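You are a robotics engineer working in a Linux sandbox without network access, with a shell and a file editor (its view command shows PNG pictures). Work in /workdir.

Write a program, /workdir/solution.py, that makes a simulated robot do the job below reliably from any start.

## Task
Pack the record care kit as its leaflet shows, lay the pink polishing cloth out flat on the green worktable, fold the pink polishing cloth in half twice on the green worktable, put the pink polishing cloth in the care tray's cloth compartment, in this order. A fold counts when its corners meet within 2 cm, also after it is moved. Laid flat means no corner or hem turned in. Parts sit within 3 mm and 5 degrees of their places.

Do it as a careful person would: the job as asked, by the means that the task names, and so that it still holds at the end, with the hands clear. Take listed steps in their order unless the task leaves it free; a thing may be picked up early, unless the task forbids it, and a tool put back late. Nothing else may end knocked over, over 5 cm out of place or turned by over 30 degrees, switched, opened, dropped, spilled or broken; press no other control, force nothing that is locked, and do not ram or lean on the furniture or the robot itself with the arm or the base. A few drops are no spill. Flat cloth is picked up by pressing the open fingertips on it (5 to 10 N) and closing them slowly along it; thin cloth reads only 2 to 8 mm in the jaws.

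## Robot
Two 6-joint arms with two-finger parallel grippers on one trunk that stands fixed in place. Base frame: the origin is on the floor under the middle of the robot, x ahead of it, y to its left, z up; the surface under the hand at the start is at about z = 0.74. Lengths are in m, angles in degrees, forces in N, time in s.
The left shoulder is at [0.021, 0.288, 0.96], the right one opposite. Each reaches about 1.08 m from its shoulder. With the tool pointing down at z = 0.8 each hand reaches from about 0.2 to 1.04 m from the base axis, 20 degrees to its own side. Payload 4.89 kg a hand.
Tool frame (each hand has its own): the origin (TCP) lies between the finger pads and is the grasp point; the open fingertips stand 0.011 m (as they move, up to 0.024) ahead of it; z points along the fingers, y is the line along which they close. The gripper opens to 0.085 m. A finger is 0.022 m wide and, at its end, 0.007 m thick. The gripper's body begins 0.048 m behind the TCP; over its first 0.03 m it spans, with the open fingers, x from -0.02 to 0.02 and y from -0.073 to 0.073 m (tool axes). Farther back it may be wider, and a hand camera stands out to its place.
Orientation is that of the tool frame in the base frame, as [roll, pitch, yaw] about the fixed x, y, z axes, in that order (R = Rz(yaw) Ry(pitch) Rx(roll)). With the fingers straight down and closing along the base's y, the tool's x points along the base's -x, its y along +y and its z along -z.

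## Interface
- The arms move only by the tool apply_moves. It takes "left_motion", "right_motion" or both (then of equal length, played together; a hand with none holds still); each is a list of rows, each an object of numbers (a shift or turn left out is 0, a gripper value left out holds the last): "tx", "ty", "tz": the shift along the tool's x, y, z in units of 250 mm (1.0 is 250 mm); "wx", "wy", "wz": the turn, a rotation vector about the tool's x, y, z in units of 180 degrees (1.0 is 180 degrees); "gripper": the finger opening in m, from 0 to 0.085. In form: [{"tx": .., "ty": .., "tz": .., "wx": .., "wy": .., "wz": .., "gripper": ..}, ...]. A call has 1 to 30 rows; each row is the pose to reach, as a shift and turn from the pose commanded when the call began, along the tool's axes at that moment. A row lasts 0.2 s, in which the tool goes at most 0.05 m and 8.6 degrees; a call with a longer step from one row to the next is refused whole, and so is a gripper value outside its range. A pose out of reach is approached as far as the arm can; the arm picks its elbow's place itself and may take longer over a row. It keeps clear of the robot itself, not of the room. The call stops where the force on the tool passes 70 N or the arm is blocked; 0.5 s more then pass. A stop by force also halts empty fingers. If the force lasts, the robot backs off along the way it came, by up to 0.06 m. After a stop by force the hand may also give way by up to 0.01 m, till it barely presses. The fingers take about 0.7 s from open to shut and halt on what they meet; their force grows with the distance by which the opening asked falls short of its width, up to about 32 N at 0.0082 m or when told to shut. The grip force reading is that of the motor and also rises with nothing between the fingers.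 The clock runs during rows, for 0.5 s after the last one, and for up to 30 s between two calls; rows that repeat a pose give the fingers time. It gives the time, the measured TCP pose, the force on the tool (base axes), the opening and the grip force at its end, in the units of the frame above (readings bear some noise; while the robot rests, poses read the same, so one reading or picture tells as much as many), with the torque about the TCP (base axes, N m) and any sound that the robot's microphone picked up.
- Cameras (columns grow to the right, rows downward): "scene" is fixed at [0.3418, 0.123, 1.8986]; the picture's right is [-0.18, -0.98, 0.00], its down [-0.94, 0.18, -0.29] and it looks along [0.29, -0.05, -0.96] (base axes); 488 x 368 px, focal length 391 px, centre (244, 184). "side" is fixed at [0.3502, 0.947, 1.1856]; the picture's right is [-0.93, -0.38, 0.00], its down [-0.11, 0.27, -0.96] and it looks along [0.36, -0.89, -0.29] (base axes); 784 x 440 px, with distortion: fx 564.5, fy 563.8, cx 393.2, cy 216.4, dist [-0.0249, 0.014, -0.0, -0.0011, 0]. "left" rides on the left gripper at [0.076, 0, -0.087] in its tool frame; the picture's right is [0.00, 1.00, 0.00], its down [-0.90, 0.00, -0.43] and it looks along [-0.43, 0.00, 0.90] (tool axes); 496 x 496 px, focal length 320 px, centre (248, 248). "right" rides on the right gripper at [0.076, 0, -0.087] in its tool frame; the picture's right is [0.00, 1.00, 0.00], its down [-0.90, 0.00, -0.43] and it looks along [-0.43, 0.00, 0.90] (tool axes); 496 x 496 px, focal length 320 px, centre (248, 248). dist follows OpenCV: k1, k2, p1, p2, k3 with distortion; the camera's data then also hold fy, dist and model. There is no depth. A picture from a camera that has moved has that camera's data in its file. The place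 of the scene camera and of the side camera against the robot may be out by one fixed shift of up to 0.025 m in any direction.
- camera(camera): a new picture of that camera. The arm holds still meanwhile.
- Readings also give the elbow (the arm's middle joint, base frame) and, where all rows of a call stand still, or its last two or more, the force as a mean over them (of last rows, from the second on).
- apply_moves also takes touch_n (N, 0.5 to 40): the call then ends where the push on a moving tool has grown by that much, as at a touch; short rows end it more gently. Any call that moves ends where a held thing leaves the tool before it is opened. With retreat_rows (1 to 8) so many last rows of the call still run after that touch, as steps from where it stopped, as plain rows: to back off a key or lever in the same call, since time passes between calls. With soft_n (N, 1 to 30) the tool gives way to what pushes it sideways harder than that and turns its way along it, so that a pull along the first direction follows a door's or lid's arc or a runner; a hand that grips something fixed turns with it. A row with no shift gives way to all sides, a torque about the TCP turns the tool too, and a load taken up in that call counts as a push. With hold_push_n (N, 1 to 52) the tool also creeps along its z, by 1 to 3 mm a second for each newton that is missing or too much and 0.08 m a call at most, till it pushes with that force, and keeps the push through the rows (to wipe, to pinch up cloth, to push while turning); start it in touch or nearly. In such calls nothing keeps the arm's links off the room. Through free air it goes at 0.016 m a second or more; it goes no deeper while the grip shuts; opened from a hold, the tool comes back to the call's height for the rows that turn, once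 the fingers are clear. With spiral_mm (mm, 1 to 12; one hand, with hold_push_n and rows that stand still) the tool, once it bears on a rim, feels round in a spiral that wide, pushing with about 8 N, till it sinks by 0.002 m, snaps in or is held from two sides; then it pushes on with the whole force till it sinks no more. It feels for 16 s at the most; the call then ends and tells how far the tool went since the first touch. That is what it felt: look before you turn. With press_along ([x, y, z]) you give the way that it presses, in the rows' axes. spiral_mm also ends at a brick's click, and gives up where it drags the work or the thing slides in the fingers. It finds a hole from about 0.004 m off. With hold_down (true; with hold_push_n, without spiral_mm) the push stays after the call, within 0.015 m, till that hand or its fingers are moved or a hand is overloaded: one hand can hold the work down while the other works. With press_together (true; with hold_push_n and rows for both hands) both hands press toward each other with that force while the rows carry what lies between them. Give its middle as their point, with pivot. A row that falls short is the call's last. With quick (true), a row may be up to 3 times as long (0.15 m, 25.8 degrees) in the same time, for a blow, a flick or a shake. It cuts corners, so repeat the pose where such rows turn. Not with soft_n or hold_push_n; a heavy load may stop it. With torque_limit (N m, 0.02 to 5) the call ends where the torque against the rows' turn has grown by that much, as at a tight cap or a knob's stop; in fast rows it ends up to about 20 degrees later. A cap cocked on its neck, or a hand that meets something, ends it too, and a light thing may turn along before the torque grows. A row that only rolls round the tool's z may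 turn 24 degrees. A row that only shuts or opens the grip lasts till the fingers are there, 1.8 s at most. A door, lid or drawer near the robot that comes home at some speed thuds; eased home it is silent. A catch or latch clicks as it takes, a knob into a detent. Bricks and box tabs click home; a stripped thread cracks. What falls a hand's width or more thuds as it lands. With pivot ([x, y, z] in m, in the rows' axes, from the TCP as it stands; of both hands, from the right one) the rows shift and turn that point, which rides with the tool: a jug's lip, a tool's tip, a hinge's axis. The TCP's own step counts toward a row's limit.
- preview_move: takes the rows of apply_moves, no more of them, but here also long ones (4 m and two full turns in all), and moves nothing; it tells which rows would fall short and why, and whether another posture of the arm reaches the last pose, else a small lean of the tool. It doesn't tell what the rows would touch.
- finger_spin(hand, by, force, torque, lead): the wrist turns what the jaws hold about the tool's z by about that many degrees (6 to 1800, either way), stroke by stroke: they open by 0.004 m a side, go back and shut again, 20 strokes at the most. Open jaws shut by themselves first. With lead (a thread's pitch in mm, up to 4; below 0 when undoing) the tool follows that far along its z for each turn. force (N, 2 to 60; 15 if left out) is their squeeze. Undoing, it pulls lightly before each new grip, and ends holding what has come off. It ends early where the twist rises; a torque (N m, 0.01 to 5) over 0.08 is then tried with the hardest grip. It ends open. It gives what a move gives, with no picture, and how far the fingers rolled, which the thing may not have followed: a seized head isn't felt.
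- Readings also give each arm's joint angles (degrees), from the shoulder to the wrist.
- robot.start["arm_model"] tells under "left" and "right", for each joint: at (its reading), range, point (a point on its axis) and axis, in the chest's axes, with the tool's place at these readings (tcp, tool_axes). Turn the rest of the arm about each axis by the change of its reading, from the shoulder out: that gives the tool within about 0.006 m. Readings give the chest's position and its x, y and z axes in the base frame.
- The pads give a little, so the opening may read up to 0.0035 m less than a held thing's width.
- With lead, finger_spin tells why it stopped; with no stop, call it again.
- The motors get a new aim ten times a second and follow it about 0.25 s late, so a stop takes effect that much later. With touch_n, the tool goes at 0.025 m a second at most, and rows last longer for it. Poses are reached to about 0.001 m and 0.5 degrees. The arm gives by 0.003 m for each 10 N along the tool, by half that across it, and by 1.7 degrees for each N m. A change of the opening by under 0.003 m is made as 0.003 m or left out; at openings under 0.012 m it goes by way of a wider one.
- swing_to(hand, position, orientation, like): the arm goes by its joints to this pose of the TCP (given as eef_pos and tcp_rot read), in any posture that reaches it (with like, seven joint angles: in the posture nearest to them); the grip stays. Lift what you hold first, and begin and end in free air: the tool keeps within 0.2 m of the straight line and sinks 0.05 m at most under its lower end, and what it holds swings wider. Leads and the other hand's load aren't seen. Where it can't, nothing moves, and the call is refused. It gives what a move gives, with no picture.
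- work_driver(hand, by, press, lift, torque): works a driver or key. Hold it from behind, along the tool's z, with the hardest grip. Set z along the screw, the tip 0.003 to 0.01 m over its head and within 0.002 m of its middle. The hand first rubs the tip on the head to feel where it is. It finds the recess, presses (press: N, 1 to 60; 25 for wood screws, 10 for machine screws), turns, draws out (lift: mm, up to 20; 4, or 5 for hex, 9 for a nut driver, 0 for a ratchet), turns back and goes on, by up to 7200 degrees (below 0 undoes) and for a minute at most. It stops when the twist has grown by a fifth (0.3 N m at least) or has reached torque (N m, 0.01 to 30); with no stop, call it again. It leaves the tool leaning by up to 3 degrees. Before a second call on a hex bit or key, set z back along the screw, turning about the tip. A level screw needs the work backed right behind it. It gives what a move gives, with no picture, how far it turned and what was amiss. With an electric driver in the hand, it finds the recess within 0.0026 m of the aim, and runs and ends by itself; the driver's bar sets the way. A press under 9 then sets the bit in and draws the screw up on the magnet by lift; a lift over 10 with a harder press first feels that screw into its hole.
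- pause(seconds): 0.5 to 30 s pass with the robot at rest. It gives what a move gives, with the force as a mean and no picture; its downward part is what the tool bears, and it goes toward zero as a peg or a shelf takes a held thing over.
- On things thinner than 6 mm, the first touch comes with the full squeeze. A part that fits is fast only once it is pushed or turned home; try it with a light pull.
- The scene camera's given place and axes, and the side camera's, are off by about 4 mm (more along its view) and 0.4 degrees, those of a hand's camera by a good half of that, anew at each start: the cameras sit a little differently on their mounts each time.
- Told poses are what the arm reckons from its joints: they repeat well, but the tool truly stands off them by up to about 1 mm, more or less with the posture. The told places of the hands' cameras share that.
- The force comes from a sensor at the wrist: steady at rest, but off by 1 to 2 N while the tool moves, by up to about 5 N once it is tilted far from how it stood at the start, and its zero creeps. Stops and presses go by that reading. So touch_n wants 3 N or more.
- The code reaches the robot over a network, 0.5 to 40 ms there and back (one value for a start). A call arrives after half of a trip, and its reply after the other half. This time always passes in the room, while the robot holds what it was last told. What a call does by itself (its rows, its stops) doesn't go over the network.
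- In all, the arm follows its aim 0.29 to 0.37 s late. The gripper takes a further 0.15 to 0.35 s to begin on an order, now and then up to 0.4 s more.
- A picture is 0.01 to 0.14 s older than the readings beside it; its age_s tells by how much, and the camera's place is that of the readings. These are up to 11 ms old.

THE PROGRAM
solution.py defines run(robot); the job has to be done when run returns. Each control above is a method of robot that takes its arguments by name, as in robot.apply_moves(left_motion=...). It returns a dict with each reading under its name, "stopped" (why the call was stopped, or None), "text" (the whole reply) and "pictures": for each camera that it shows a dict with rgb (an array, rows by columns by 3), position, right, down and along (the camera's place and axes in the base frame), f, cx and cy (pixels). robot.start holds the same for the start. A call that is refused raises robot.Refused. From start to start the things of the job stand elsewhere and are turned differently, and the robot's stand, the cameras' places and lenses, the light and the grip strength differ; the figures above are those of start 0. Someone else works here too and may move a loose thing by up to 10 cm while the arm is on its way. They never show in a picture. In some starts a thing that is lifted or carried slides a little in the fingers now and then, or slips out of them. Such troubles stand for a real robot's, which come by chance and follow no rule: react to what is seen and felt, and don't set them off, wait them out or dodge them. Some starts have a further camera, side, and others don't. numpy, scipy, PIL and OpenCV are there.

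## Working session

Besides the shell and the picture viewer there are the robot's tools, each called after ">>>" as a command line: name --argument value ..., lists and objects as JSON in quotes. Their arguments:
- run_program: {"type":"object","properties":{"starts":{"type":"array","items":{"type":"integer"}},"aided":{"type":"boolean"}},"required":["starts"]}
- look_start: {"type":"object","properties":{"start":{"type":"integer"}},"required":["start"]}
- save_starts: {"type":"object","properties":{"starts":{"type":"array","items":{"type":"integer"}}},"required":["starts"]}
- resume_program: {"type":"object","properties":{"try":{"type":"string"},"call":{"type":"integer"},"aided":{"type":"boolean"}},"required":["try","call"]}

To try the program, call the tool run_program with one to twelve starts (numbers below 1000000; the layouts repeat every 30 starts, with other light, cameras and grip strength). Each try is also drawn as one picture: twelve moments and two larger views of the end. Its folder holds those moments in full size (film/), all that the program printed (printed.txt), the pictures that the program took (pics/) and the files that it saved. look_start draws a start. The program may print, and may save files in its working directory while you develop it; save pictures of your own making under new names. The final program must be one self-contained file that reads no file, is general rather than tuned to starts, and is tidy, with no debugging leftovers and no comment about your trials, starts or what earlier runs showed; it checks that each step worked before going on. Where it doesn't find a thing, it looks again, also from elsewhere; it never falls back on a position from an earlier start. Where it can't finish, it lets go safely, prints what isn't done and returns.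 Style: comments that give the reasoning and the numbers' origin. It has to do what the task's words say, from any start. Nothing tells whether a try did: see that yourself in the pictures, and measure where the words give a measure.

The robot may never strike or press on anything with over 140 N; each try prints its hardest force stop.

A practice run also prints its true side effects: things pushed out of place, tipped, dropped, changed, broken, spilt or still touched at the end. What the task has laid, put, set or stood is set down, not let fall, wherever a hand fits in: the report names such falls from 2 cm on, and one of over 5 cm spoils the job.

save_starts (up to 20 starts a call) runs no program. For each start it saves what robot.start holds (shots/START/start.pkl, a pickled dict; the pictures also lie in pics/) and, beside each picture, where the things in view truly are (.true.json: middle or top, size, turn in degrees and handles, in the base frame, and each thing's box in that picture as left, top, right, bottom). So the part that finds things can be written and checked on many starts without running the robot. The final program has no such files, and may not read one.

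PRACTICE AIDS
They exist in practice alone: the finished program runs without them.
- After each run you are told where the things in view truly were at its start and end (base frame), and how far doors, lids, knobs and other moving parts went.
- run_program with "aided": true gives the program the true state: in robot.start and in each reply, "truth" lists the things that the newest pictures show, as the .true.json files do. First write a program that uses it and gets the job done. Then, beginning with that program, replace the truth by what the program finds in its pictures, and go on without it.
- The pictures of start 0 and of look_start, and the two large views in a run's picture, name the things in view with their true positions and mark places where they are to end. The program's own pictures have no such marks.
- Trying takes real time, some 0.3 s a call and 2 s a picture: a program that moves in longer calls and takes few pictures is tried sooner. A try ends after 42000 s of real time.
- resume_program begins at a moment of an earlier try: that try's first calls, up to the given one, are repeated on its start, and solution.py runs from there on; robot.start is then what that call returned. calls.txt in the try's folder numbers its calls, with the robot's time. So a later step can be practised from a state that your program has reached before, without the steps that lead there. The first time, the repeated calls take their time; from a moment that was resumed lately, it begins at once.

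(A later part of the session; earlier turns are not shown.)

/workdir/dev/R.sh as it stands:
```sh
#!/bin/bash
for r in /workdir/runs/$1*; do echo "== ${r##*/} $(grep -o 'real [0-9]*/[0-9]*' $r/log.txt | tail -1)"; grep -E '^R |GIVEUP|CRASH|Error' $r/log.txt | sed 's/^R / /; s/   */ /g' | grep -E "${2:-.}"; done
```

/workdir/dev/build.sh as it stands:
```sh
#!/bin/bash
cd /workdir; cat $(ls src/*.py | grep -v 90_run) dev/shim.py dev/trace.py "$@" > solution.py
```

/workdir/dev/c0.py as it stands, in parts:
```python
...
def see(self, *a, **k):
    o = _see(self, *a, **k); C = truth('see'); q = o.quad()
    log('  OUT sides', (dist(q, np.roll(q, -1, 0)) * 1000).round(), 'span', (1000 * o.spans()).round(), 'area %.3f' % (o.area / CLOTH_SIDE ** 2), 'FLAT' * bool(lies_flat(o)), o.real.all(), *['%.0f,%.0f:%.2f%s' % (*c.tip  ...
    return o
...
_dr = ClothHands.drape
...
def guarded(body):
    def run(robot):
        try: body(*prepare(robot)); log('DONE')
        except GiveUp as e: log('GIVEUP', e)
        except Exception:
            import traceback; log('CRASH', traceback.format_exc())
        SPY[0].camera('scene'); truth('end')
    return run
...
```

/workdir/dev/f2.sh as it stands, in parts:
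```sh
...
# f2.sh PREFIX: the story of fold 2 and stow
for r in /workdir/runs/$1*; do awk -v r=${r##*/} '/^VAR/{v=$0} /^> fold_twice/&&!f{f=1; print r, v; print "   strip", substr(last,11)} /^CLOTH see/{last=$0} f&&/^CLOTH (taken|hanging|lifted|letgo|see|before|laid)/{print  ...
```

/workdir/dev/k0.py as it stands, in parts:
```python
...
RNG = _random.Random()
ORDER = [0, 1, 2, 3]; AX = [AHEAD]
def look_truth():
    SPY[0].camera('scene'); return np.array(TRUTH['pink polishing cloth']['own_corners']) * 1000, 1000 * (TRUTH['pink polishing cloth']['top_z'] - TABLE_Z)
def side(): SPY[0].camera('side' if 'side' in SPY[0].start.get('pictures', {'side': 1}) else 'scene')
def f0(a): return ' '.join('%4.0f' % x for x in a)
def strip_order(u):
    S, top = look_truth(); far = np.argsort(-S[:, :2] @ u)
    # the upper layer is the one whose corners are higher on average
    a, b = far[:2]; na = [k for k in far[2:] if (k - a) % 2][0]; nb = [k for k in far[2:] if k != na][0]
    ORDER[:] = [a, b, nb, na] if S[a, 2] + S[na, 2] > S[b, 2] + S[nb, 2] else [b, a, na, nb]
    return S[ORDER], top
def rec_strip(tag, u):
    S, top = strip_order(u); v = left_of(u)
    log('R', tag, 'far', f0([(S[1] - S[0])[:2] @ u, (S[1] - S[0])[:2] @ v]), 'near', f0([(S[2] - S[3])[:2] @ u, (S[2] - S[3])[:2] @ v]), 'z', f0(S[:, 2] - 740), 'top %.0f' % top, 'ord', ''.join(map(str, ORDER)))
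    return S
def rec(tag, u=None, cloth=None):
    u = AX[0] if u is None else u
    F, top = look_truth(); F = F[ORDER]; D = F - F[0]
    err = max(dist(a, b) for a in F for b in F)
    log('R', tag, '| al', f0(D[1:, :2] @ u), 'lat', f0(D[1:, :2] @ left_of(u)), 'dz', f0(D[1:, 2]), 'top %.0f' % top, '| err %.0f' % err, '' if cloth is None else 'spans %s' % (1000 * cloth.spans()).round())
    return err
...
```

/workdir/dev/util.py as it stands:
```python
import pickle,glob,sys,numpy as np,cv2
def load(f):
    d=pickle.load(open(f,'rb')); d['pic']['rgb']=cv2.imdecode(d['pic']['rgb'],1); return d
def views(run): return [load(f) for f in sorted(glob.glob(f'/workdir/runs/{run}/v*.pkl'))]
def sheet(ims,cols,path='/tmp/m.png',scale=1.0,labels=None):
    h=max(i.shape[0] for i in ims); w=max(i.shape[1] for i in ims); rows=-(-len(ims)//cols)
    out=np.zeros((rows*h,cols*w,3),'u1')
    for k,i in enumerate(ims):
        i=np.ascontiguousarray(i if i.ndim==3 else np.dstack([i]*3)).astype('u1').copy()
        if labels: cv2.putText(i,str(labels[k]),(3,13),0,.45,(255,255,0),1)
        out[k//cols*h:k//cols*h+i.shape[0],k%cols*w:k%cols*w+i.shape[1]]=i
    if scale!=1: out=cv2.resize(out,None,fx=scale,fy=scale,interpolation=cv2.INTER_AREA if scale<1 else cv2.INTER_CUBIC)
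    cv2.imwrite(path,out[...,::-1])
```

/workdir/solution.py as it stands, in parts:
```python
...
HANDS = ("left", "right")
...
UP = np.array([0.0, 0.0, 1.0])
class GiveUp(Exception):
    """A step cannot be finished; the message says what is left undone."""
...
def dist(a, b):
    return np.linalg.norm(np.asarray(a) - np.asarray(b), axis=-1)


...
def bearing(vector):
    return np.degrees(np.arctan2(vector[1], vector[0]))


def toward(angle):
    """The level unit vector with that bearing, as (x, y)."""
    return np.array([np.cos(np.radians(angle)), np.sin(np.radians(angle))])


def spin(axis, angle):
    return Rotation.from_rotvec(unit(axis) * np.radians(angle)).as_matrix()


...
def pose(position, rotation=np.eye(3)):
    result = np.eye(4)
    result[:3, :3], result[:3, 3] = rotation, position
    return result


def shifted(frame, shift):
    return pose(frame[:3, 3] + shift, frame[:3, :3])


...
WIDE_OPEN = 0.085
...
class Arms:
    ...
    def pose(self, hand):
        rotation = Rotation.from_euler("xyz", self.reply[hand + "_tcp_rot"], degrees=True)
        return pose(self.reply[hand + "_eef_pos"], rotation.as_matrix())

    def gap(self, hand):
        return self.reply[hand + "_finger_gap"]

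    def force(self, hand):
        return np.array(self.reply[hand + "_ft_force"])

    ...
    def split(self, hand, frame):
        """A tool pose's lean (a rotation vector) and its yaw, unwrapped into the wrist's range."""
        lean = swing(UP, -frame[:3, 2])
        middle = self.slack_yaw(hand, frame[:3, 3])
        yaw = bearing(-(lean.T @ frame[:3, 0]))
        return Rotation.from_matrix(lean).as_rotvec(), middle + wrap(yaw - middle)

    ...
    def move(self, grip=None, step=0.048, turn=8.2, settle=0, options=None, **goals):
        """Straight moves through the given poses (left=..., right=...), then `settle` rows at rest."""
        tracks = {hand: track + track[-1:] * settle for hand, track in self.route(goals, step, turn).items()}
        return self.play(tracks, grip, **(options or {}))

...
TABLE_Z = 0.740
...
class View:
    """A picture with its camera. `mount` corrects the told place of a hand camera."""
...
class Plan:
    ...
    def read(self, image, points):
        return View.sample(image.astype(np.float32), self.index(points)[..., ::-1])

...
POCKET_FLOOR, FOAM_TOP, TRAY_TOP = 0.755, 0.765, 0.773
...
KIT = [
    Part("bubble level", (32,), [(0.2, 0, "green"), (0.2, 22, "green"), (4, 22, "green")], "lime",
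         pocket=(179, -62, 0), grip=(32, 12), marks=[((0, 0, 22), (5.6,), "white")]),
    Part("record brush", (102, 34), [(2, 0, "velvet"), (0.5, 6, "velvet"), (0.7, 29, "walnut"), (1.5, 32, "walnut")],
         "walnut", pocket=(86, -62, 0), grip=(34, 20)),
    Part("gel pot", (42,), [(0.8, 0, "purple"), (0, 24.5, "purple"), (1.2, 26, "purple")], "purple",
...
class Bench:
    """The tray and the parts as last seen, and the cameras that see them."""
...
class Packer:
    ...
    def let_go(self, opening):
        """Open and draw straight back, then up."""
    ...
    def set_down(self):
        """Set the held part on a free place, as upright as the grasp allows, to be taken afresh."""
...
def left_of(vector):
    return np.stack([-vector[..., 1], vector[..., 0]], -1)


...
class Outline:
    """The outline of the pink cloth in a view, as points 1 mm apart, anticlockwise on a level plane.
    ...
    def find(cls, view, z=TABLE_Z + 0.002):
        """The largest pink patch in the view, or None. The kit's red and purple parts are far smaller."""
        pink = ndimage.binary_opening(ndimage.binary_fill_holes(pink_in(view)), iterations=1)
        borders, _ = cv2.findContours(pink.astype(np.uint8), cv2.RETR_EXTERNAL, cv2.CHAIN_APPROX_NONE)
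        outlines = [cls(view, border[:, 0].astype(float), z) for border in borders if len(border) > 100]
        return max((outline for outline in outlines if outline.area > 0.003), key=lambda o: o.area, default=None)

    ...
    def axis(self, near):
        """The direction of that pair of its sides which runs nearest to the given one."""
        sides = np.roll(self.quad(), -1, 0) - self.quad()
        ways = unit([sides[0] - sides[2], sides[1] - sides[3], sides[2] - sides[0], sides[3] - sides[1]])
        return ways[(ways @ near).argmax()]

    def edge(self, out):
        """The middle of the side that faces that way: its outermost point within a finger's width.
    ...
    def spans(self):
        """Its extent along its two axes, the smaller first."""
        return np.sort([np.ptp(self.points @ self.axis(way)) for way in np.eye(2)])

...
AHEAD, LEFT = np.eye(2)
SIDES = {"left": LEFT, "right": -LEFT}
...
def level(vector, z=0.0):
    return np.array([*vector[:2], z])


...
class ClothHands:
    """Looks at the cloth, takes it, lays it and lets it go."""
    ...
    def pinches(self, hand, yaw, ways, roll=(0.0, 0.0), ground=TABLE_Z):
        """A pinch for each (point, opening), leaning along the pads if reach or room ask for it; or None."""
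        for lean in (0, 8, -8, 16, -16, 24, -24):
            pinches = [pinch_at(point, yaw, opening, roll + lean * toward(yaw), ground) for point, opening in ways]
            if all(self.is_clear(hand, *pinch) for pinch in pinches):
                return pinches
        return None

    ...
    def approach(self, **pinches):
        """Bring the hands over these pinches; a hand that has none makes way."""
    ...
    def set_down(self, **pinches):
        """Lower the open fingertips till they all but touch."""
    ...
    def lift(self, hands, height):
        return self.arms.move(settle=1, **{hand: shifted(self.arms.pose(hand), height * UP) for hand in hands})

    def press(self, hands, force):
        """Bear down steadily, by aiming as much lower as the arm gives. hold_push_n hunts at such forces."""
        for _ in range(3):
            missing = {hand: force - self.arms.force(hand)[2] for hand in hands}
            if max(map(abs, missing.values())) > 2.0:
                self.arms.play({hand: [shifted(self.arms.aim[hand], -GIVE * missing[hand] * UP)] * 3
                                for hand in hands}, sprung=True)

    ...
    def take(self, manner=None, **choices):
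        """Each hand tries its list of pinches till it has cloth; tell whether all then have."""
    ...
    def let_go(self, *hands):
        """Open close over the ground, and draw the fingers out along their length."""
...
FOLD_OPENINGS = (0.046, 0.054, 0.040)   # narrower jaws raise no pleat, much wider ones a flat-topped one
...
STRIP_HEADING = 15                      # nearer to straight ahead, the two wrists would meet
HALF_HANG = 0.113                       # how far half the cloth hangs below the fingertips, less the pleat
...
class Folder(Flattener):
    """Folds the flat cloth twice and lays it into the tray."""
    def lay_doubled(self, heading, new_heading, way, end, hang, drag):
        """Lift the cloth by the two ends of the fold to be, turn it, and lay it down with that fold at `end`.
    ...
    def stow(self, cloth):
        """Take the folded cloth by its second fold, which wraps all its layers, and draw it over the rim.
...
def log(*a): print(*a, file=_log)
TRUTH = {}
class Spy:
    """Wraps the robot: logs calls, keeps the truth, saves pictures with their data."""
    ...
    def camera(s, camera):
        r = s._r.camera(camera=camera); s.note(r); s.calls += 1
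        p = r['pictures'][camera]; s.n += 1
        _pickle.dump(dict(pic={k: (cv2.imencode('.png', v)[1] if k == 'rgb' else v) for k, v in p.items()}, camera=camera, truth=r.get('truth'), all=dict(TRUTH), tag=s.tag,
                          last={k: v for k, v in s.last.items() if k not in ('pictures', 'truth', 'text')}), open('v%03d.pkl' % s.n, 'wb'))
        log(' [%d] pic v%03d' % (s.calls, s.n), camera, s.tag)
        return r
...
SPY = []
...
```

```bash
cd /workdir; ls -d src_* old* 2>/dev/null; ls -t dev | tr '\n' ' '; echo; for r in $(ls runs | cut -c1-3 | sort -u | sed -n '36,62p'); do d=$(ls -d runs/${r}_* | head -1); echo "$r n=$(ls -d runs/${r}_* | wc -l) $(grep -h -A1 -E 'def (fold_twice|fold_over|fold_again|second|fold2|stow|carry)' $d/solution.py 2>/dev/null | grep '"""' | cut -c1-150 | sed 's/^ *//' | tr '\n' ' ')"; done
```

```text
src_v034
src_v035
src_v037
src_v040
src_v046
src_v049
src_v054
src_v055
src_v056
src_v057
src_v058
src_v059
src_v060
mock2.py k2.py R.sh k1.py k0.py c6.py gp.py pc.py c0.py s1.py sl.py tv.py sv.py c5.py log.txt f2.sh c4.py c3.py md.py h3.py r2.py state2.py zh.py fp.py cq.py de.py gs.py zz.py cl.sh ov.sh h2.py h1.py c2.py flat.py f3.py f4.py rs.sh r1.py mkstate.py f2.py fl.sh f1.py mock3.py state.py r0.py e2.py zs.py e1.py left.py hang.py c1.py ch.py cg.py cf.py cs.py x12.py x11.py x10.py crop.py x9.py x8.py x6.py cx.py x7.py x5.py x4.py x3.py x2.py x1.py g11.py g10.py g9.py p2.py g8.py trace.py res.sh g7.py p1.py g6.py g5.py g4.py g3.py lib.py g2.py g1.py sh.py ins.py lg.sh build.sh mounts.pkl v1.py prof.py ov2.py coltab.py colstat.py tray_fit.py ov.py util.py mock.py shim.py m1.py e8.py base1.py e7.py e6.py e5.py e4.py e3.py mont.py base0.py 
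040 n=12 """Take the part to over its goal, as low as it safely goes, as one does with what could drop.""" """Double the strip from the middles of its long sides: its fold on the right, its hems on the left. """Take the folded cloth astride its four loose corners, and lay it into its compartment.""" 
041 n=1 """Take the part to over its goal, as low as it safely goes, as one does with what could drop.""" """Double the strip from the middles of its long sides: its fold on the right, its hems on the left. """Take the folded cloth astride its four loose corners, and lay it into its compartment.""" 
042 n=1 """Take the part to over its goal, as low as it safely goes, as one does with what could drop.""" """Double the strip from the middles of its long sides: its fold on the right, its hems on the left. """Take the folded cloth astride its four loose corners, and lay it into its compartment.""" 
043 n=1 """Take the part to over its goal, as low as it safely goes, as one does with what could drop.""" """Double the strip from the middles of its long sides: its fold on the right, its hems on the left. """Take the folded cloth astride its four loose corners, and lay it into its compartment.""" 
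044 n=1 """Take the part to over its goal, as low as it safely goes, as one does with what could drop.""" """Double the strip from the middles of its long sides: its fold on the right, its hems on the left. """Take the folded cloth astride its four loose corners, and lay it into its compartment.""" 
045 n=1 """Take the part to over its goal, as low as it safely goes, as one does with what could drop.""" """Double the strip from the middles of its long sides: its fold on the right, its hems on the left. """Take the folded cloth astride its four loose corners, and lay it into its compartment.""" 
046 n=12 """Take the part to over its goal, as low as it safely goes, as one does with what could drop.""" """Double the strip from the middles of its long sides: its fold on the right, its hems on the left. """Take the folded cloth astride its four loose corners, which can't part then, and lay it into the tray.""" 
047 n=1 """Take the part to over its goal, as low as it safely goes, as one does with what could drop.""" """Double the strip from the middles of its long sides: its fold on the right, its hems on the left. """Take the folded cloth astride its four loose corners, which can't part then, and lay it into the tray.""" 
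048 n=1 """Take the part to over its goal, as low as it safely goes, as one does with what could drop.""" """Double the strip from the middles of its long sides: its fold on the right, its hems on the left. """Take the folded cloth astride its four loose corners, which can't part then, and lay it into the tray.""" 
049 n=12 """Take the part to over its goal, as low as it safely goes, as one does with what could drop.""" """Double the strip from the middles of its long sides: its fold on the right, its hems on the left. """Take the folded cloth by the corner where both folds meet, and trail it into the tray. 
050 n=1 """Take the part to over its goal, as low as it safely goes, as one does with what could drop.""" """Double the strip from the middles of its long sides: its fold on the right, its hems on the left. """Take the folded cloth by the corner where both folds meet, and trail it into the tray. 
051 n=1 """Take the part to over its goal, as low as it safely goes, as one does with what could drop.""" """Double the strip from the middles of its long sides: its fold on the right, its hems on the left. """Take the folded cloth by the corner where both folds meet, and trail it into the tray. 
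052 n=1 """Take the part to over its goal, as low as it safely goes, as one does with what could drop.""" """Double the strip from the middles of its long sides: its fold on the right, its hems on the left. """Take the folded cloth by the corner where both folds meet, and trail it into the tray. 
053 n=12 """Take the part to over its goal, as low as it safely goes, as one does with what could drop.""" """Double the strip from the middles of its long sides: its fold on the right, its hems on the left. """Take the folded cloth astride its four loose corners, which can't part then, and lay it into the tray.""" 
054 n=12 """Take the part to over its goal, as low as it safely goes, as one does with what could drop.""" """Double the strip from the middles of its long sides: its fold on the right, its hems on the left. """Take the folded cloth astride its four loose corners, which can't part then, and lay it into the tray.""" 
055 n=12 """Take the part to over its goal, as low as it safely goes, as one does with what could drop.""" """Fold the strip's near half under its far half, so that the held end is never turned over.""" """Take the folded cloth astride its four loose corners, which can't part then, and lay it into the tray.""" 
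056 n=12 """Take the part to over its goal, as low as it safely goes, as one does with what could drop.""" """Double the strip from the middles of its long sides: its fold on the right, its hems on the left.""" """Take the folded cloth astride its four loose corners, which can't part then, and lay it into the tray.""" 
057 n=12 """Take the part to over its goal, as low as it safely goes, as one does with what could drop.""" """Carry the strip's far end over onto its near end.""" """Take the folded cloth astride its four loose corners, which can't part then, and lay it into the tray.""" 
058 n=12 """Take the part to over its goal, as low as it safely goes, as one does with what could drop.""" """Double the strip from the middles of its long sides: its fold on the right, its hems on the left. """Take the folded cloth by the middle of its closed side, and trail it over the rim into its compartment.""" 
059 n=12 """Take the part to over its goal, as low as it safely goes, as one does with what could drop.""" """Double the strip from the middles of its long sides: its fold on the right, its hems on the left. """Take the folded cloth by the side where all its layers are joined, and draw it over the rim. 
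060 n=12 """Take the part to over its goal, as low as it safely goes, as one does with what could drop.""" """Double the strip from the middles of its long sides: its fold on the right, its hems on the left. """Take the folded cloth by its second fold, which wraps all its layers, and draw it over the rim. 
061 n=12 """Take the part to over its goal, as low as it safely goes, as one does with what could drop.""" """Double the strip from the middles of its long sides: its fold on the right, its hems on the left. """Take the folded cloth by its second fold, which wraps all its layers, and draw it over the rim. 
062 n=10 """Take the part to over its goal, as low as it safely goes, as one does with what could drop.""" """Double the strip from the middles of its long sides: its fold on the right, its hems on the left. """Take the folded cloth by its second fold, which wraps all its layers, and draw it over the rim. 
```

```bash
cd /workdir; for r in 055 057; do d=$(ls -d runs/${r}_* | head -1); awk '/    def fold_twice/{f=1} f&&/def (stow|put_away|plan_stow|finish|fold\()/{exit} f' $d/solution.py | cut -c1-170; echo ------; done; for r in 055 057; do for d in runs/${r}_*; do echo "$d: $(awk '/^> fold_twice/{f=1} /^> (stow|put_away|lay_flat)/{f=0} f&&/PINCH|^CLOTH (see|letgo)/' $d/log.txt | sed 's/ *PINCH/P/; s/CLOTH \([a-z]*\).* top [0-9]* d/\1/; s/ lean[0-9]*//g; s/ [0-9]*,-*[0-9]* g/ g/g' | head -4 | tr '\n' '|')"; done; done
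```

```text
    def fold_twice(self, cloth):
        """Fold the strip's near half under its far half, so that the held end is never turned over."""
        along = cloth.axis(AHEAD)
        if self.take_end(cloth, along) and self.trail_strip(along):
            self.lay_over(along)
        self.let_go(*HANDS)

------
    def fold_twice(self, cloth):
        """Carry the strip's far end over onto its near end."""
        along = cloth.axis(AHEAD)
        across = left_of(along)
        if self.take_end(cloth, along):
            tracks = {}
            for hand, side in SIDES.items():
                start, yaw, inward = self.tip(hand), self.yaw(hand), -side[1] * across
                goal = level(cloth.tip(-along - inward) + OVER["back"] * along + OVER["inside"] * inward,
                             TABLE_Z + OVER["height"])
                pitch = next((pitch for pitch in range(OVER["lean"], 0, -3)
                              if self.arms.stretch(hand, with_tip(goal, yaw, -SPLAY * inward - pitch * along)) > 0.23), 0)
                tracks[hand] = [
                    self.reaching(hand, start + (goal - start) * (1 - np.cos(angle)) / 2 + OVER["arc"] * np.sin(angle) * UP,
                                  yaw + side[1] * OVER["yaw"] * angle / np.pi,
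                                  -SPLAY * inward - pitch * angle / np.pi * along)
                    for angle in np.linspace(0, np.pi, 9)[1:]]
            self.place = cloth.middle - CLOTH_SIDE / 4 * along
            if self.arms.move(step=0.02, **{hand: track[:6] for hand, track in tracks.items()}):
                self.midway()
                self.arms.move(step=0.02, settle=2, **{hand: track[6:] for hand, track in tracks.items()})
                self.midway()
                self.arms.set_grip(left=0.045, right=0.045)
        self.let_go(*HANDS)

    def midway(self):
        pass

------
runs/055_start121: P l g64 -> 4.0;|P r g46 -> 4.0;|letgo 46 13 32 18 x 48 32|letgo 36 9 30 16 x 45 21|
runs/055_start141: P l g64 -> 2.4;|P r g46 -> 3.1;|letgo 11 31 9 20 x 20 30|letgo 11 31 10 20 x 20 30|
runs/055_start144: P l g74 -> 2.9;|P r g46 -> 3.2;|letgo 13 42 35 42 x 31 52|letgo 15 44 35 41 x 30 53|
runs/055_start171: P l g64 -> 2.9;|P r g46 -> 3.6;|letgo 72 73 72 120 x 49 108|letgo 75 72 78 121 x 43 109|
runs/055_start201: P l g64 -> 2.9;|P r g46 -> 4.0;|letgo 22 45 37 17 x 34 10|letgo 24 44 36 16 x 27 9|
runs/055_start283: P l g74 -> 2.3;|P r g46 -> 4.1;|letgo 29 40 45 67 x 36 80|letgo 22 32 46 63 x 26 73|
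runs/055_start313: P l g74 -> 2.7;|P r g46 -> 3.6;|letgo 13 24 47 45 x 18 56|letgo 16 19 47 40 x 8 49|
runs/055_start343: P l g74 -> 2.3;|P r g46 -> 7.3;|letgo 16 29 50 37 x 18 38|letgo 17 28 50 38 x 17 33|
runs/055_start373: P l g64 -> 2.9;|P r g46 -> 2.1;|letgo 6 29 24 49 x 25 54|letgo 7 46 24 72 x 49 70|
runs/055_start403: P l g75 -> 2.6;|P r g46 -> 2.6;|letgo 145 97 143 52 x 103 154|letgo 145 96 144 62 x 98 154|
runs/055_start433: P l g64 -> 3.1;|P r g46 -> 3.1;|letgo 8 12 56 62 x 12 61|letgo 8 9 55 63 x 9 61|
runs/055_start463: P l g64 -> 1.6;|P r g46 -> 3.6;|letgo 72 83 95 73 x 24 61|letgo 75 83 95 75 x 22 61|
runs/057_start182: P l g71 -> 1.6;|P r g76 -> 10.4;|letgo 40 38 5 67 x 64 42|see 58 37 6 93 x 87 41|
runs/057_start187: P l g71 -> 4.0;|P r g76 -> 1.5;|letgo 24 36 4 40 x 40 33|see 38 59 3 95 x 91 62|
runs/057_start211: P l g71 -> 3.2;|P r g76 -> 0.0;|P r g84 -> 2.4;|letgo 54 68 4 22 x 24 67|
runs/057_start212: 
runs/057_start217: P l g70 -> 2.5;|P r g76 -> 1.5;|letgo 68 5 6 75 x 69 9|see 68 5 6 75 x 69 9|
runs/057_start241: P l g70 -> 10.4;|P r g76 -> 3.6;|letgo 102 74 160 2 x 161 102|see 75 76 149 2 x 149 76|
runs/057_start291: 
runs/057_start321: 
runs/057_start613: P l g71 -> 2.3;|P r g76 -> 9.4;|letgo 73 92 15 33 x 28 88|see 96 89 14 37 x 28 87|
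runs/057_start643: P l g70 -> 2.3;|P r g76 -> 4.4;|letgo 64 70 13 23 x 16 66|see 70 79 13 16 x 10 80|
runs/057_start673: P l g70 -> 2.4;|P r g76 -> 9.6;|letgo 125 136 14 9 x 18 133|see 109 134 16 26 x 35 131|
runs/057_start703: P l g70 -> 2.7;|P r g76 -> 2.0;|letgo 8 27 6 32 x 29 29|see 9 26 7 36 x 34 30|
```

```bash
cd /workdir; dev/R.sh 061 'VAR|strip|pinch|hang|free|stowed' | cut -c1-120
```

```text
== 061_start110 real 2/109
== 061_start123 real 1/820
 VAR True False 0.08
 strip far -3 -1 near -2 -0 z 3 1 3 4 top 12 ord 0123
 pinch 4.5 2.9 len 4 0 -0 -2 gath 37 35 35 35
 hang | al -9 -18 -21 lat -8 -11 -4 dz -5 -23 -7 top 153 | err 31 
 hang | al -2 -18 -17 lat -10 -15 -6 dz -7 -26 -8 top 148 | err 35 
 free | al 2 18 -5 lat -5 -7 -2 dz -2 -6 -6 top 18 | err 23 spans [133. 147.]
 stowed | al 34 48 36 lat -36 -38 -31 dz 16 30 14 top 47 | err 68 spans [157. 159.]
== 061_start124 real 1/848
 VAR True True 0.08
 strip far -7 -4 near -7 -0 z 8 3 1 3 top 12 ord 0123
 pinch 4.4 3.6 len 3 -5 1 -6 gath 35 33 51 51
 hang | al -7 -21 -39 lat -6 1 2 dz -5 -9 11 top 153 | err 40 
 hang | al -6 -20 -21 lat -5 3 2 dz -4 -8 7 top 152 | err 22 
 free | al 0 4 -11 lat -3 2 12 dz -6 -10 -10 top 27 | err 20 spans [134. 138.]
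 stowed | al 12 12 -1 lat -11 -4 1 dz 0 0 -12 top 43 | err 21 spans [139. 145.]
== 061_start126 real 1/890
 VAR False True 0.08
 strip far 2 -3 near 1 -0 z 2 1 2 4 top 8 ord 1230
 pinch 3.6 3.1 len 2 5 -3 -2 gath 33 28 35 33
 hang | al -1 -31 -30 lat -11 -3 1 dz -18 -10 -9 top 158 | err 33 
 hang | al -5 -25 -26 lat -13 -1 -0 dz -23 -18 -18 top 149 | err 32 
 free | al 12 0 -3 lat -7 5 7 dz -1 -6 -7 top 26 | err 22 spans [136. 140.]
 stowed | al 13 15 11 lat -32 -16 -7 dz 27 22 3 top 48 | err 44 spans [135. 140.]
== 061_start140 real 1/840
 VAR True True 0.07
 strip far -6 -2 near -2 -1 z 4 1 3 5 top 12 ord 0123
 pinch 4.1 4.8 len 3 -2 2 -2 gath 34 30 14 32
 hang | al -11 -26 -22 lat -7 -34 -7 dz -4 -32 -6 top 153 | err 53 
 hang | al -2 -17 -14 lat -10 -40 -5 dz -7 -33 -8 top 149 | err 55 
 free | al 2 30 -3 lat -8 -35 -4 dz -5 -5 -5 top 23 | err 46 spans [139. 159.]
 stowed | al 32 50 36 lat -41 -66 -33 dz 8 25 12 top 41 | err 86 spans [163. 170.]
== 061_start351 real 1/791
 VAR False True 0.08
 strip far -4 -1 near -2 -1 z 2 1 2 3 top 12 ord 0123
 pinch 4.5 3.5 len 3 -1 2 -1 gath 33 32 36 35
 hang | al 0 -21 -34 lat -6 -9 -6 dz -8 -12 -10 top 146 | err 36 
 hang | al 0 -14 -21 lat -8 -7 -6 dz -8 -10 -9 top 149 | err 24 
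 free | al 2 0 -7 lat -6 -4 -2 dz -3 -5 -5 top 29 | err 9 spans [133. 137.]
 stowed | al 6 3 -2 lat -11 -4 -2 dz -2 -6 -6 top 50 | err 13 spans [137. 137.]
== 061_start421 real 1/776
 VAR False False 0.07
 strip far -5 -2 near -0 -1 z 6 3 1 3 top 14 ord 0123
 pinch 3.4 3.0 len 3 -2 -0 -0 gath 33 33 30 31
 hang | al -2 -3 -36 lat -5 -27 -5 dz -2 -21 -16 top 147 | err 40 
 hang | al -3 -0 -22 lat -8 -35 -7 dz -1 -17 -13 top 148 | err 39 
 free | al -4 9 -6 lat -4 -41 -3 dz -1 4 -2 top 28 | err 43 spans [136. 138.]
 stowed | al 2 21 6 lat -9 -42 -7 dz 1 18 -1 top 42 | err 50 spans [145. 149.]
== 061_start451 real 1/755
 VAR False False 0.062
 strip far -4 -3 near 0 0 z 6 4 1 3 top 14 ord 0123
 pinch 10.4 4.8 len 4 -0 -1 -1 gath 18 18 24 29
 hang | al 1 -21 -20 lat -16 -10 15 dz -11 -12 10 top 146 | err 43 
 hang | al -11 -17 -11 lat -30 -24 17 dz -13 -13 11 top 148 | err 53 
 free | al 15 13 -19 lat -28 -24 14 dz -4 -5 -5 top 31 | err 54 spans [147. 152.]
 stowed | al 20 22 -2 lat -41 -39 -3 dz 29 25 -1 top 46 | err 54 spans [153. 162.]
== 061_start883 real 1/749
 VAR False True 0.08
 strip far -11 -3 near -5 -2 z 4 2 1 2 top 11 ord 0123
 pinch 3.5 3.1 len 4 -7 2 -3 gath 36 31 34 34
 hang | al -11 -36 -28 lat -14 -23 -8 dz -1 -21 -4 top 157 | err 47 
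 hang | al -13 -22 -15 lat -11 -41 -9 dz -5 -35 -8 top 148 | err 58 
 free | al -3 26 -5 lat -8 -37 -7 dz -2 -4 -4 top 27 | err 45 spans [141. 156.]
 stowed | al 37 52 38 lat -47 -81 -48 dz 8 30 2 top 48 | err 101 spans [167. 181.]
== 061_start913 real 1/747
 VAR True True 0.07
 strip far -13 -3 near -7 -1 z 4 2 1 2 top 13 ord 0123
 pinch 3.6 4.1 len 4 -9 4 -3 gath 34 29 26 30
 hang | al -15 -33 -29 lat -7 -15 -2 dz 6 -20 -3 top 157 | err 41 
 hang | al -16 -25 -25 lat -6 -20 -1 dz 4 -24 -9 top 150 | err 40 
 free | al -8 16 -3 lat -3 -13 -0 dz -2 -7 -6 top 29 | err 27 spans [135. 142.]
 stowed | al 10 37 23 lat -17 -29 -14 dz 1 24 9 top 47 | err 53 spans [138. 158.]
== 061_start94 real 1/835
 VAR True False 0.08
 strip far 5 -2 near 0 0 z 4 4 2 4 top 6 ord 1230
 pinch 3.9 3.3 len 1 4 -2 -2 gath 34 36 31 31
 hang | al 2 -24 -29 lat -4 -7 -2 dz -16 -21 -21 top 149 | err 36 
 hang | al 5 -14 -17 lat -5 1 1 dz -21 -16 -16 top 149 | err 24 
 free | al 18 5 -0 lat -4 3 2 dz 4 -4 -6 top 19 | err 21 spans [133. 145.]
 stowed | al 34 29 24 lat -5 6 10 dz 15 9 -8 top 40 | err 37 spans [140. 145.]
== 061_start96 real 1/838
 VAR False True 0.062
 strip far -6 -0 near -3 -0 z 3 1 1 4 top 14 ord 0123
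 pinch 3.6 3.6 len 2 -4 1 -2 gath 35 27 30 32
 hang | al -4 -21 -26 lat -4 3 14 dz -6 -10 6 top 151 | err 31 
 hang | al 0 -11 -20 lat -12 -3 7 dz -8 -14 1 top 146 | err 29 
 free | al 7 5 -13 lat -11 -2 8 dz -2 -3 -7 top 28 | err 28 spans [135. 139.]
 stowed | al 41 45 33 lat -61 -44 -34 dz 28 19 0 top 44 | err 79 spans [149. 163.]
```

```bash
cd /workdir; for d in runs/060_* runs/061_* runs/062_*; do echo "$d $(grep -B8 -m1 '^< lay_flat' $d/log.txt | grep -E 'pic v' | tail -1 | awk '{print $1}') $(grep -B3 -m1 '^< lay_flat' $d/log.txt | grep OUT | cut -c1-75) $(grep -B8 -m1 '^< lay_flat' $d/log.txt | grep -o 'real [0-9/]*' | tail -1)"; done; sed -n '1,3p;100,103p' runs/061_start421/calls.txt; grep -E '^ \[(100|101|102)\]' runs/061_start421/log.txt | cut -c1-100
```

```text
runs/060_start110 [96]   OUT sides [248. 257. 255. 249.] span [256. 260.] area 0.990 FLAT True 553 real 2/198
runs/060_start123 [101]   OUT sides [256. 252. 254. 252.] span [258. 258.] area 0.987 FLAT True 536 real 2/214
runs/060_start124 [96]   OUT sides [257. 251. 256. 252.] span [260. 264.] area 0.996 FLAT True 418 real 1/243
runs/060_start126 [116]   OUT sides [258. 248. 251. 245.] span [251. 259.] area 0.963 FLAT True 713 real 2/315
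runs/060_start140 [97]   OUT sides [253. 257. 256. 251.] span [258. 260.] area 0.995 FLAT True 569 real 2/216
runs/060_start351 [114]   OUT sides [255. 255. 256. 252.] span [258. 260.] area 0.999 FLAT True 539 real 2/243
runs/060_start421 [119]   OUT sides [253. 256. 250. 255.] span [258. 258.] area 0.995 FLAT True 541 real 2/252
runs/060_start451 [89]   OUT sides [252. 258. 246. 252.] span [254. 258.] area 0.969 FLAT True 509 real 1/218
runs/060_start883 [108]   OUT sides [248. 253. 255. 254.] span [260. 263.] area 0.977 FLAT True 444 real 2/196
runs/060_start913 [76]   OUT sides [247. 253. 253. 255.] span [260. 265.] area 0.977 FLAT True 444 real 1/155
runs/060_start94 [102]   OUT sides [249. 251. 250. 254.] span [259. 259.] area 0.981 FLAT True 554 real 1/237
runs/060_start96 [106]   OUT sides [255. 253. 252. 253.] span [261. 262.] area 0.994 FLAT True 775 real 1/240
runs/061_start110   
runs/061_start123 [101]   OUT sides [253. 255. 255. 252.] span [257. 258.] area 0.988 FLAT True 788 real 2/268
runs/061_start124 [96]   OUT sides [256. 249. 256. 254.] span [260. 265.] area 0.995 FLAT True 671 real 2/262
runs/061_start126 [135]   OUT sides [255. 254. 253. 252.] span [257. 258.] area 0.994 FLAT True 651 real 2/405
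runs/061_start140 [100]   OUT sides [253. 257. 257. 250.] span [258. 260.] area 0.996 FLAT True 569 real 2/247
runs/061_start351 [114]   OUT sides [255. 257. 251. 257.] span [258. 259.] area 0.999 FLAT True 540 real 2/259
runs/061_start421 [99]   OUT sides [255. 257. 255. 252.] span [259. 260.] area 1.002 FLAT True 543 real 2/259
runs/061_start451 [99]   OUT sides [254. 259. 254. 253.] span [260. 261.] area 1.007 FLAT True 541 real 2/275
runs/061_start883 [80]   OUT sides [247. 252. 254. 255.] span [258. 263.] area 0.975 FLAT True 440 real 1/174
runs/061_start913 [77]   OUT sides [248. 252. 254. 254.] span [260. 264.] area 0.978 FLAT True 442 real 2/170
runs/061_start94 [99]   OUT sides [250. 249. 252. 253.] span [256. 257.] area 0.975 FLAT True 558 real 1/285
runs/061_start96 [106]   OUT sides [250. 255. 256. 254.] span [261. 262.] area 0.989 FLAT True 547 real 2/279
runs/062_start123 [101]   OUT sides [253. 255. 251. 255.] span [259. 259.] area 0.990 FLAT True 537 real 2/286
runs/062_start124 [100]   OUT sides [257. 253. 252. 253.] span [263. 263.] area 0.999 FLAT True 784 real 2/266
runs/062_start126 [106]   OUT sides [256. 250. 252. 254.] span [261. 261.] area 0.994 FLAT True 532 real 1/287
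runs/062_start140 [85]   OUT sides [247. 255. 257. 248.] span [257. 260.] area 0.980 FLAT True 538 real 2/182
runs/062_start421 [101]   OUT sides [256. 254. 255. 252.] span [257. 259.] area 0.999 FLAT True 540 real 2/304
runs/062_start451 [102]   OUT sides [254. 256. 252. 255.] span [257. 260.] area 1.004 FLAT True 792 real 2/266
runs/062_start883 [77]   OUT sides [247. 252. 253. 255.] span [261. 264.] area 0.975 FLAT True 440 real 2/152
runs/062_start913 [77]   OUT sides [247. 253. 254. 254.] span [261. 265.] area 0.976 FLAT True 745 real 2/156
runs/062_start94 [98]   OUT sides [252. 252. 251. 254.] span [257. 259.] area 0.989 FLAT True 523 real 2/258
runs/062_start96   
1 2.1 s apply_moves
2 3.1 s apply_moves
3 3.2 s camera
100 157.9 s apply_moves
101 159.2 s apply_moves
102 161.5 s apply_moves
103 162.9 s apply_moves
 [100] apply 12 {'quick': True} real 3/262 t 157.9  ('l', [0.6685, 0.4019, 0.9206], [180.0, -0.3, -9
 [101] apply 3 {'quick': True} real 1/263 t 159.2  ('l', [0.668, 0.3224, 0.8615], [-179.9, 0.2, -92.
 [102] apply 4  real 2/265 t 161.5  ('l', [0.6695, 0.3216, 0.7914], [179.9, 0.2, -92.6], [-0.6, -0.3
```

```bash
cd /workdir; cat > dev/mkq.py <<'E'
"""mkq.py RUN:call ... -> dev/qs.py with the bench's state at those moments"""
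import sys,pickle,re,numpy as np
from util import load
out=[]
for a in sys.argv[1:]:
    run,call=a.split(':'); d=f'/workdir/runs/{run}'; L=open(d+'/log.txt').read()
    n=re.search(r'^ \[%s\] pic v(\d+)'%call,L,re.M).group(1); v=load(f'{d}/v{n}.pkl'); mount,tray=pickle.load(open(d+'/mount.pkl','rb'))
    m=re.search(r'^SPOT \[(.*?)\] (\S+) (\[.*\])',L,re.M)
    t=v['all']['record care tray']
    out.append(dict(name=a,key=np.round(v['pic']['position'],4).tolist(),camera=v['camera'],mount=mount['right'].round(6).tolist(),tray=[*t['centre'][:2],t['yaw']],spot=[float(x) for x in m.group(1).split()],far_x=float(m.group(2)),top=eval(m.group(3))))
open('/workdir/dev/qs.py','w').write('STATES = %r\n'%out)
E
cat > dev/q0.py <<'E'
def prepare(robot):
    r = Spy(robot); SPY.append(r); bench = Bench(r)
    cam, pic = next(iter(robot.start['pictures'].items()))
    S = min(STATES, key=lambda s: dist(s['key'], pic['position'])); log('R STATE', S['name'], '%.4f' % dist(S['key'], pic['position']))
    bench.mount['right'] = np.array(S['mount']); bench.tray = pose([*S['tray'][:2], 0], spin(UP, S['tray'][2])); bench.packed = list(KIT)
    f = Folder(bench); f.spot, f.far_x = np.array(S['spot']), S['far_x']; tx, ty = S['top'][:2]; P = f.plan.points
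    TRUTH.setdefault('green worktable', {'top': S['top']})
    f.bare = (P[..., 0] > tx - 0.32) & (P[..., 0] < f.far_x + 0.06) & (P[..., 1] < ty + 0.70) & (P[..., 1] > S['tray'][1] + (0.235 if abs(S['tray'][2] + 90) < 45 else 0.24))
    f.first = Outline.find(View(pic, bench.mount[cam], bench.arms.gap(cam))); f.place = f.first.middle; f.untouched = False
    return r, f
def fold1(f, cloth, offset=0.0, skew=0.0):
    SPY[0].tag = 'fold_once'
    outs = {hand: cloth.axis(s) for hand, s in SIDES.items()}; heading, way = bearing(outs['left']), toward(STRIP_HEADING - 90)
    points = {hand: cloth.edge(out) - 0.010 * out - (offset + skew * SIDES[hand][1]) * toward(heading - 90) for hand, out in outs.items()}
    if f.take(**{hand: f.pinches(hand, heading, [(points[hand], o) for o in FOLD_OPENINGS]) for hand in HANDS}):
        f.lay_doubled(heading, STRIP_HEADING, way, f.spot + 0.05 * way, HALF_HANG, drag=0.075)
    f.let_go(*HANDS)
    return f.see((0.34, 0.42, 0.48), TABLE_Z + 0.002)
def strip_axes(cloth):
    out = cloth.axis(LEFT); u = AX[0] = -left_of(out); return out, u
def do_stow(f, cloth):
    global EDGE_PINCHES, STOW_REACH, OVER_THE_RIM
    EDGE_PINCHES, STOW_REACH = ((0.006, 0.040), (0.012, 0.050)), 0.043
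    OVER_THE_RIM = OVER_THE_RIM[:-1] + ((STOW_REACH, OVER_THE_RIM[-1][1]),)
    f.stow(cloth); cloth = f.see((0.30, 0.40), POCKET_FLOOR + 0.004); rec('stowed', LEFT, cloth)
E
cat > dev/q1.py <<'E'
def shove(f, cloth, s, force=5.0):
    out = cloth.axis(LEFT); p = cloth.edge(out) - 0.022 * out
    pin = f.pinches('left', bearing(out) - 180, [(p, WIDE_OPEN)])[0]
    f.approach(left=pin); f.set_down(left=pin); f.press(['left'], force)
    f.arms.move(step=0.004, options={'sprung': True}, left=shifted(f.arms.aim['left'], level(-s * out))); log('  SHOVE', f.arms.force('left'))
    f.lift(['left'], 0.03)
def body(r, f):
    name = RNG.choice(['off', 'off', 'shove']); s = RNG.choice([0.011, 0.014]); ov = RNG.choice([0.008, 0.011]); firm = RNG.random() < 0.5
    log('R VAR', name, s, ov, firm)
    cloth = fold1(f, f.first, s / 2 + 0.001 if name == 'off' else 0.0); SPY[0].tag = 'fold_twice'
    out, u = strip_axes(cloth); rec_strip('strip %s' % (1000 * cloth.spans()).round(), u)
    if name == 'shove':
        shove(f, cloth, s); cloth = f.see((0.34, 0.42), TABLE_Z + 0.002); out, u = strip_axes(cloth); rec_strip('shoved %s' % (1000 * cloth.spans()).round(), u)
    S = strip_order(u)[0]
    heading, way = bearing(out), left_of(out)
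    hems, fold = cloth.edge(out) + (0.011 - ov) * out, cloth.edge(-out) + 0.009 * out
    left = f.pinches('left', heading - 180, [(hems, 0.047), (hems - 0.003 * out, 0.05)]); right = f.pinches('right', heading, [(fold, 0.047), (fold, 0.05)], -5 * out)
    if not f.take({'firmly': firm}, left=left, right=right): raise GiveUp('not taken')
    T = look_truth()[0][ORDER]; ln = lambda X: abs((X[:, :2] - 1000 * hems) @ u)
    log('R pinch', '%.1f %.1f' % (1000 * f.arms.gap('left'), 1000 * f.arms.gap('right')), 'len', f0(ln(S) - 128), 'gath', f0(ln(S) - ln(T)))
    def dr(self, *a, **k): side(); SPY[0].camera('left'); rec('hang'); x = _dr(self, *a, **k); rec('lay'); SPY[0].camera('left'); return x
    ClothHands.drape = dr
    f.lay_doubled(heading, heading, way, f.spot + 0.075 * way, HALF_HANG, drag=0.125); f.let_go(*HANDS)
    cloth = f.see((0.34, 0.42), TABLE_Z + 0.004)
    if rec('free', cloth=cloth) < 35: do_stow(f, cloth)
run = guarded(body)
E
cd dev; python mkq.py 061_start421:99 061_start451:99 061_start883:80 061_start913:77 061_start94:99 061_start124:96 061_start96:106 061_start140:100 061_start123:101 061_start351:114 060_start110:96 062_start126:106; cd ..; dev/build.sh dev/c0.py dev/k0.py dev/qs.py dev/q0.py dev/q1.py; python -c "import ast;ast.parse(open('solution.py').read())"; grep -n "def rec_strip" -A4 dev/k0.py | head -3
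```

```text
14:def rec_strip(tag, u):
15-    S, top = strip_order(u); v = left_of(u)
16-    log('R', tag, 'far', f0([(S[1] - S[0])[:2] @ u, (S[1] - S[0])[:2] @ v]), 'near', f0([(S[2] - S[3])[:2] @ u, (S[2] - S[3])[:2] @ v]), 'z', f0(S[:, 2] - 740), 'top %.0f' % top, 'ord', ''.join(map(str, ORDER)))
```

>>> resume_program --try "061_start883" --call 80 --aided true

```text
start 883: the program ran to its end; ended at 215 s after 61 calls; force stops 0; side effects: none; picture: runs/063_start883/film.png
truly, at the start (base frame, m): record care tray middle [0.627, -0.25, 0.761], turned -90.0 degrees; blue cleaner bottle middle [0.515, 0.021, 0.788], turned 137.0 degrees; orange cleaner bottle middle [0.491, -0.442, 0.776], turned -176.0 degrees; yellow stylus brush middle [0.48, -0.132, 0.774], turned -90.0 degrees; silver record weight middle [0.389, -0.107, 0.768], turned 170.0 degrees; black stylus scale middle [0.408, -0.485, 0.756], turned 180.0 degrees; walnut record brush middle [0.415, -0.29, 0.765], turned -94.0 degrees; green bubble level middle [0.392, -0.18, 0.76], turned 19.0 degrees; brass spindle adapter middle [0.48, -0.36, 0.765], turned -88.0 degrees; red stylus box middle [0.493, -0.195, 0.762], turned -111.0 degrees; purple stylus gel pot middle [0.487, -0.292, 0.762], turned 122.0 degrees; pink polishing cloth middle [0.679, 0.285, 0.757], its own corners [[0.685, 0.403, 0.741], [0.703, 0.303, 0.741], [0.764, 0.22, 0.741], [0.58, 0.271, 0.741]], 33% lying open; green worktable top [0.67, -0.23, 0.74], turned -90.0 degrees; care tray's cloth compartment top [0.627, -0.129, 0.755], turned -90.0 degrees; beige work board middle [0.555, -0.25, 0.744], turned -90.0 degrees
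truly, at the end (base frame, m): record care tray middle [0.627, -0.25, 0.761], turned -90.0 degrees; blue cleaner bottle middle [0.685, -0.305, 0.802], turned 150.0 degrees; orange cleaner bottle middle [0.491, -0.442, 0.776], turned -176.0 degrees; yellow stylus brush middle [0.48, -0.132, 0.774], turned -90.0 degrees; silver record weight middle [0.625, -0.315, 0.774], turned 170.0 degrees; black stylus scale middle [0.408, -0.485, 0.756], turned 180.0 degrees; walnut record brush middle [0.415, -0.29, 0.765], turned -94.0 degrees; green bubble level middle [0.392, -0.18, 0.76], turned 19.0 degrees; brass spindle adapter middle [0.48, -0.36, 0.765], turned -88.0 degrees; red stylus box middle [0.493, -0.195, 0.762], turned -111.0 degrees; purple stylus gel pot middle [0.487, -0.292, 0.762], turned 122.0 degrees; pink polishing cloth middle [0.632, -0.112, 0.761], its own corners [[0.552, -0.073, 0.758], [0.582, -0.048, 0.772], [0.587, -0.045, 0.777], [0.577, -0.059, 0.757]], 29% lying open; green worktable top [0.67, -0.23, 0.74], turned -90.0 degrees; care tray's cloth compartment top [0.627, -0.129, 0.755], turned -90.0 degrees; beige work board middle [0.555, -0.25, 0.744], turned -90.0 degrees
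```

>>> resume_program --try "061_start913" --call 77 --aided true

```text
start 913: the program ran to its end; ended at 174 s after 42 calls; force stops 0; side effects: none; picture: runs/064_start913/film.png
truly, at the start (base frame, m): record care tray middle [0.627, -0.25, 0.761], turned -90.0 degrees; blue cleaner bottle middle [0.515, 0.021, 0.788], turned 137.0 degrees; orange cleaner bottle middle [0.491, -0.442, 0.776], turned -176.0 degrees; yellow stylus brush middle [0.48, -0.132, 0.774], turned -90.0 degrees; silver record weight middle [0.389, -0.107, 0.768], turned 170.0 degrees; black stylus scale middle [0.408, -0.485, 0.756], turned 180.0 degrees; walnut record brush middle [0.415, -0.29, 0.765], turned -94.0 degrees; green bubble level middle [0.392, -0.18, 0.76], turned 19.0 degrees; brass spindle adapter middle [0.48, -0.36, 0.765], turned -88.0 degrees; red stylus box middle [0.493, -0.195, 0.762], turned -111.0 degrees; purple stylus gel pot middle [0.487, -0.292, 0.762], turned 122.0 degrees; pink polishing cloth middle [0.679, 0.285, 0.757], its own corners [[0.685, 0.403, 0.741], [0.703, 0.303, 0.741], [0.764, 0.22, 0.741], [0.58, 0.271, 0.741]], 33% lying open; green worktable top [0.67, -0.23, 0.74], turned -90.0 degrees; care tray's cloth compartment top [0.627, -0.129, 0.755], turned -90.0 degrees; beige work board middle [0.555, -0.25, 0.744], turned -90.0 degrees
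truly, at the end (base frame, m): record care tray middle [0.627, -0.25, 0.761], turned -90.0 degrees; blue cleaner bottle middle [0.685, -0.304, 0.802], turned 150.0 degrees; orange cleaner bottle middle [0.491, -0.442, 0.776], turned -176.0 degrees; yellow stylus brush middle [0.48, -0.132, 0.774], turned -90.0 degrees; silver record weight middle [0.625, -0.315, 0.774], turned 173.0 degrees; black stylus scale middle [0.408, -0.485, 0.756], turned 180.0 degrees; walnut record brush middle [0.415, -0.29, 0.765], turned -94.0 degrees; green bubble level middle [0.392, -0.18, 0.76], turned 19.0 degrees; brass spindle adapter middle [0.48, -0.36, 0.765], turned -88.0 degrees; red stylus box middle [0.493, -0.195, 0.762], turned -111.0 degrees; purple stylus gel pot middle [0.487, -0.292, 0.762], turned 122.0 degrees; pink polishing cloth middle [0.57, 0.13, 0.745], its own corners [[0.609, 0.208, 0.741], [0.645, 0.173, 0.742], [0.643, 0.18, 0.741], [0.597, 0.21, 0.741]], 30% lying open; green worktable top [0.67, -0.23, 0.74], turned -90.0 degrees; care tray's cloth compartment top [0.627, -0.129, 0.755], turned -90.0 degrees; care kit leaflet middle [1.048, 0.2, 0.975], turned -91.0 degrees
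```

>>> resume_program --try "061_start421" --call 99 --aided true

```text
start 421: the program ran to its end; ended at 263 s after 70 calls; force stops 0; side effects: none; picture: runs/065_start421/film.png
truly, at the start (base frame, m): record care tray middle [0.677, -0.2, 0.761], turned -90.0 degrees; blue cleaner bottle middle [0.556, 0.121, 0.788], turned 67.0 degrees; orange cleaner bottle middle [0.53, -0.385, 0.776], turned -93.0 degrees; yellow stylus brush middle [0.53, -0.082, 0.774], turned -90.0 degrees; silver record weight middle [0.446, -0.027, 0.768], turned 152.0 degrees; black stylus scale middle [0.465, -0.365, 0.76], turned -84.0 degrees; walnut record brush middle [0.461, -0.23, 0.765], turned -104.0 degrees; green bubble level middle [0.478, -0.118, 0.76], turned -64.0 degrees; brass spindle adapter middle [0.53, -0.31, 0.765], turned -88.0 degrees; red stylus box middle [0.53, -0.148, 0.762], turned -85.0 degrees; purple stylus gel pot middle [0.533, -0.232, 0.762], turned -95.0 degrees; pink polishing cloth middle [0.75, 0.341, 0.758], its own corners [[0.761, 0.466, 0.76], [0.75, 0.364, 0.741], [0.83, 0.269, 0.741], [0.659, 0.336, 0.741]], 32% lying open; green worktable top [0.72, -0.18, 0.74], turned -90.0 degrees; care tray's cloth compartment top [0.677, -0.079, 0.755], turned -90.0 degrees; beige work board middle [0.605, -0.2, 0.744], turned -90.0 degrees
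truly, at the end (base frame, m): record care tray middle [0.677, -0.2, 0.761], turned -90.0 degrees; blue cleaner bottle middle [0.735, -0.254, 0.802], turned 84.0 degrees; orange cleaner bottle middle [0.53, -0.385, 0.776], turned -93.0 degrees; yellow stylus brush middle [0.53, -0.082, 0.774], turned -90.0 degrees; silver record weight middle [0.674, -0.264, 0.774], turned 146.0 degrees; black stylus scale middle [0.465, -0.365, 0.76], turned -84.0 degrees; walnut record brush middle [0.461, -0.23, 0.765], turned -104.0 degrees; green bubble level middle [0.478, -0.118, 0.76], turned -64.0 degrees; brass spindle adapter middle [0.53, -0.31, 0.765], turned -88.0 degrees; red stylus box middle [0.53, -0.148, 0.762], turned -85.0 degrees; purple stylus gel pot middle [0.533, -0.232, 0.762], turned -95.0 degrees; pink polishing cloth middle [0.677, -0.07, 0.759], its own corners [[0.618, -0.006, 0.764], [0.621, -0.005, 0.762], [0.619, -0.009, 0.759], [0.618, -0.014, 0.756]], 27% lying open; green worktable top [0.72, -0.18, 0.74], turned -90.0 degrees; care tray's cloth compartment top [0.677, -0.079, 0.755], turned -90.0 degrees; beige work board middle [0.605, -0.2, 0.744], turned -90.0 degrees
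```

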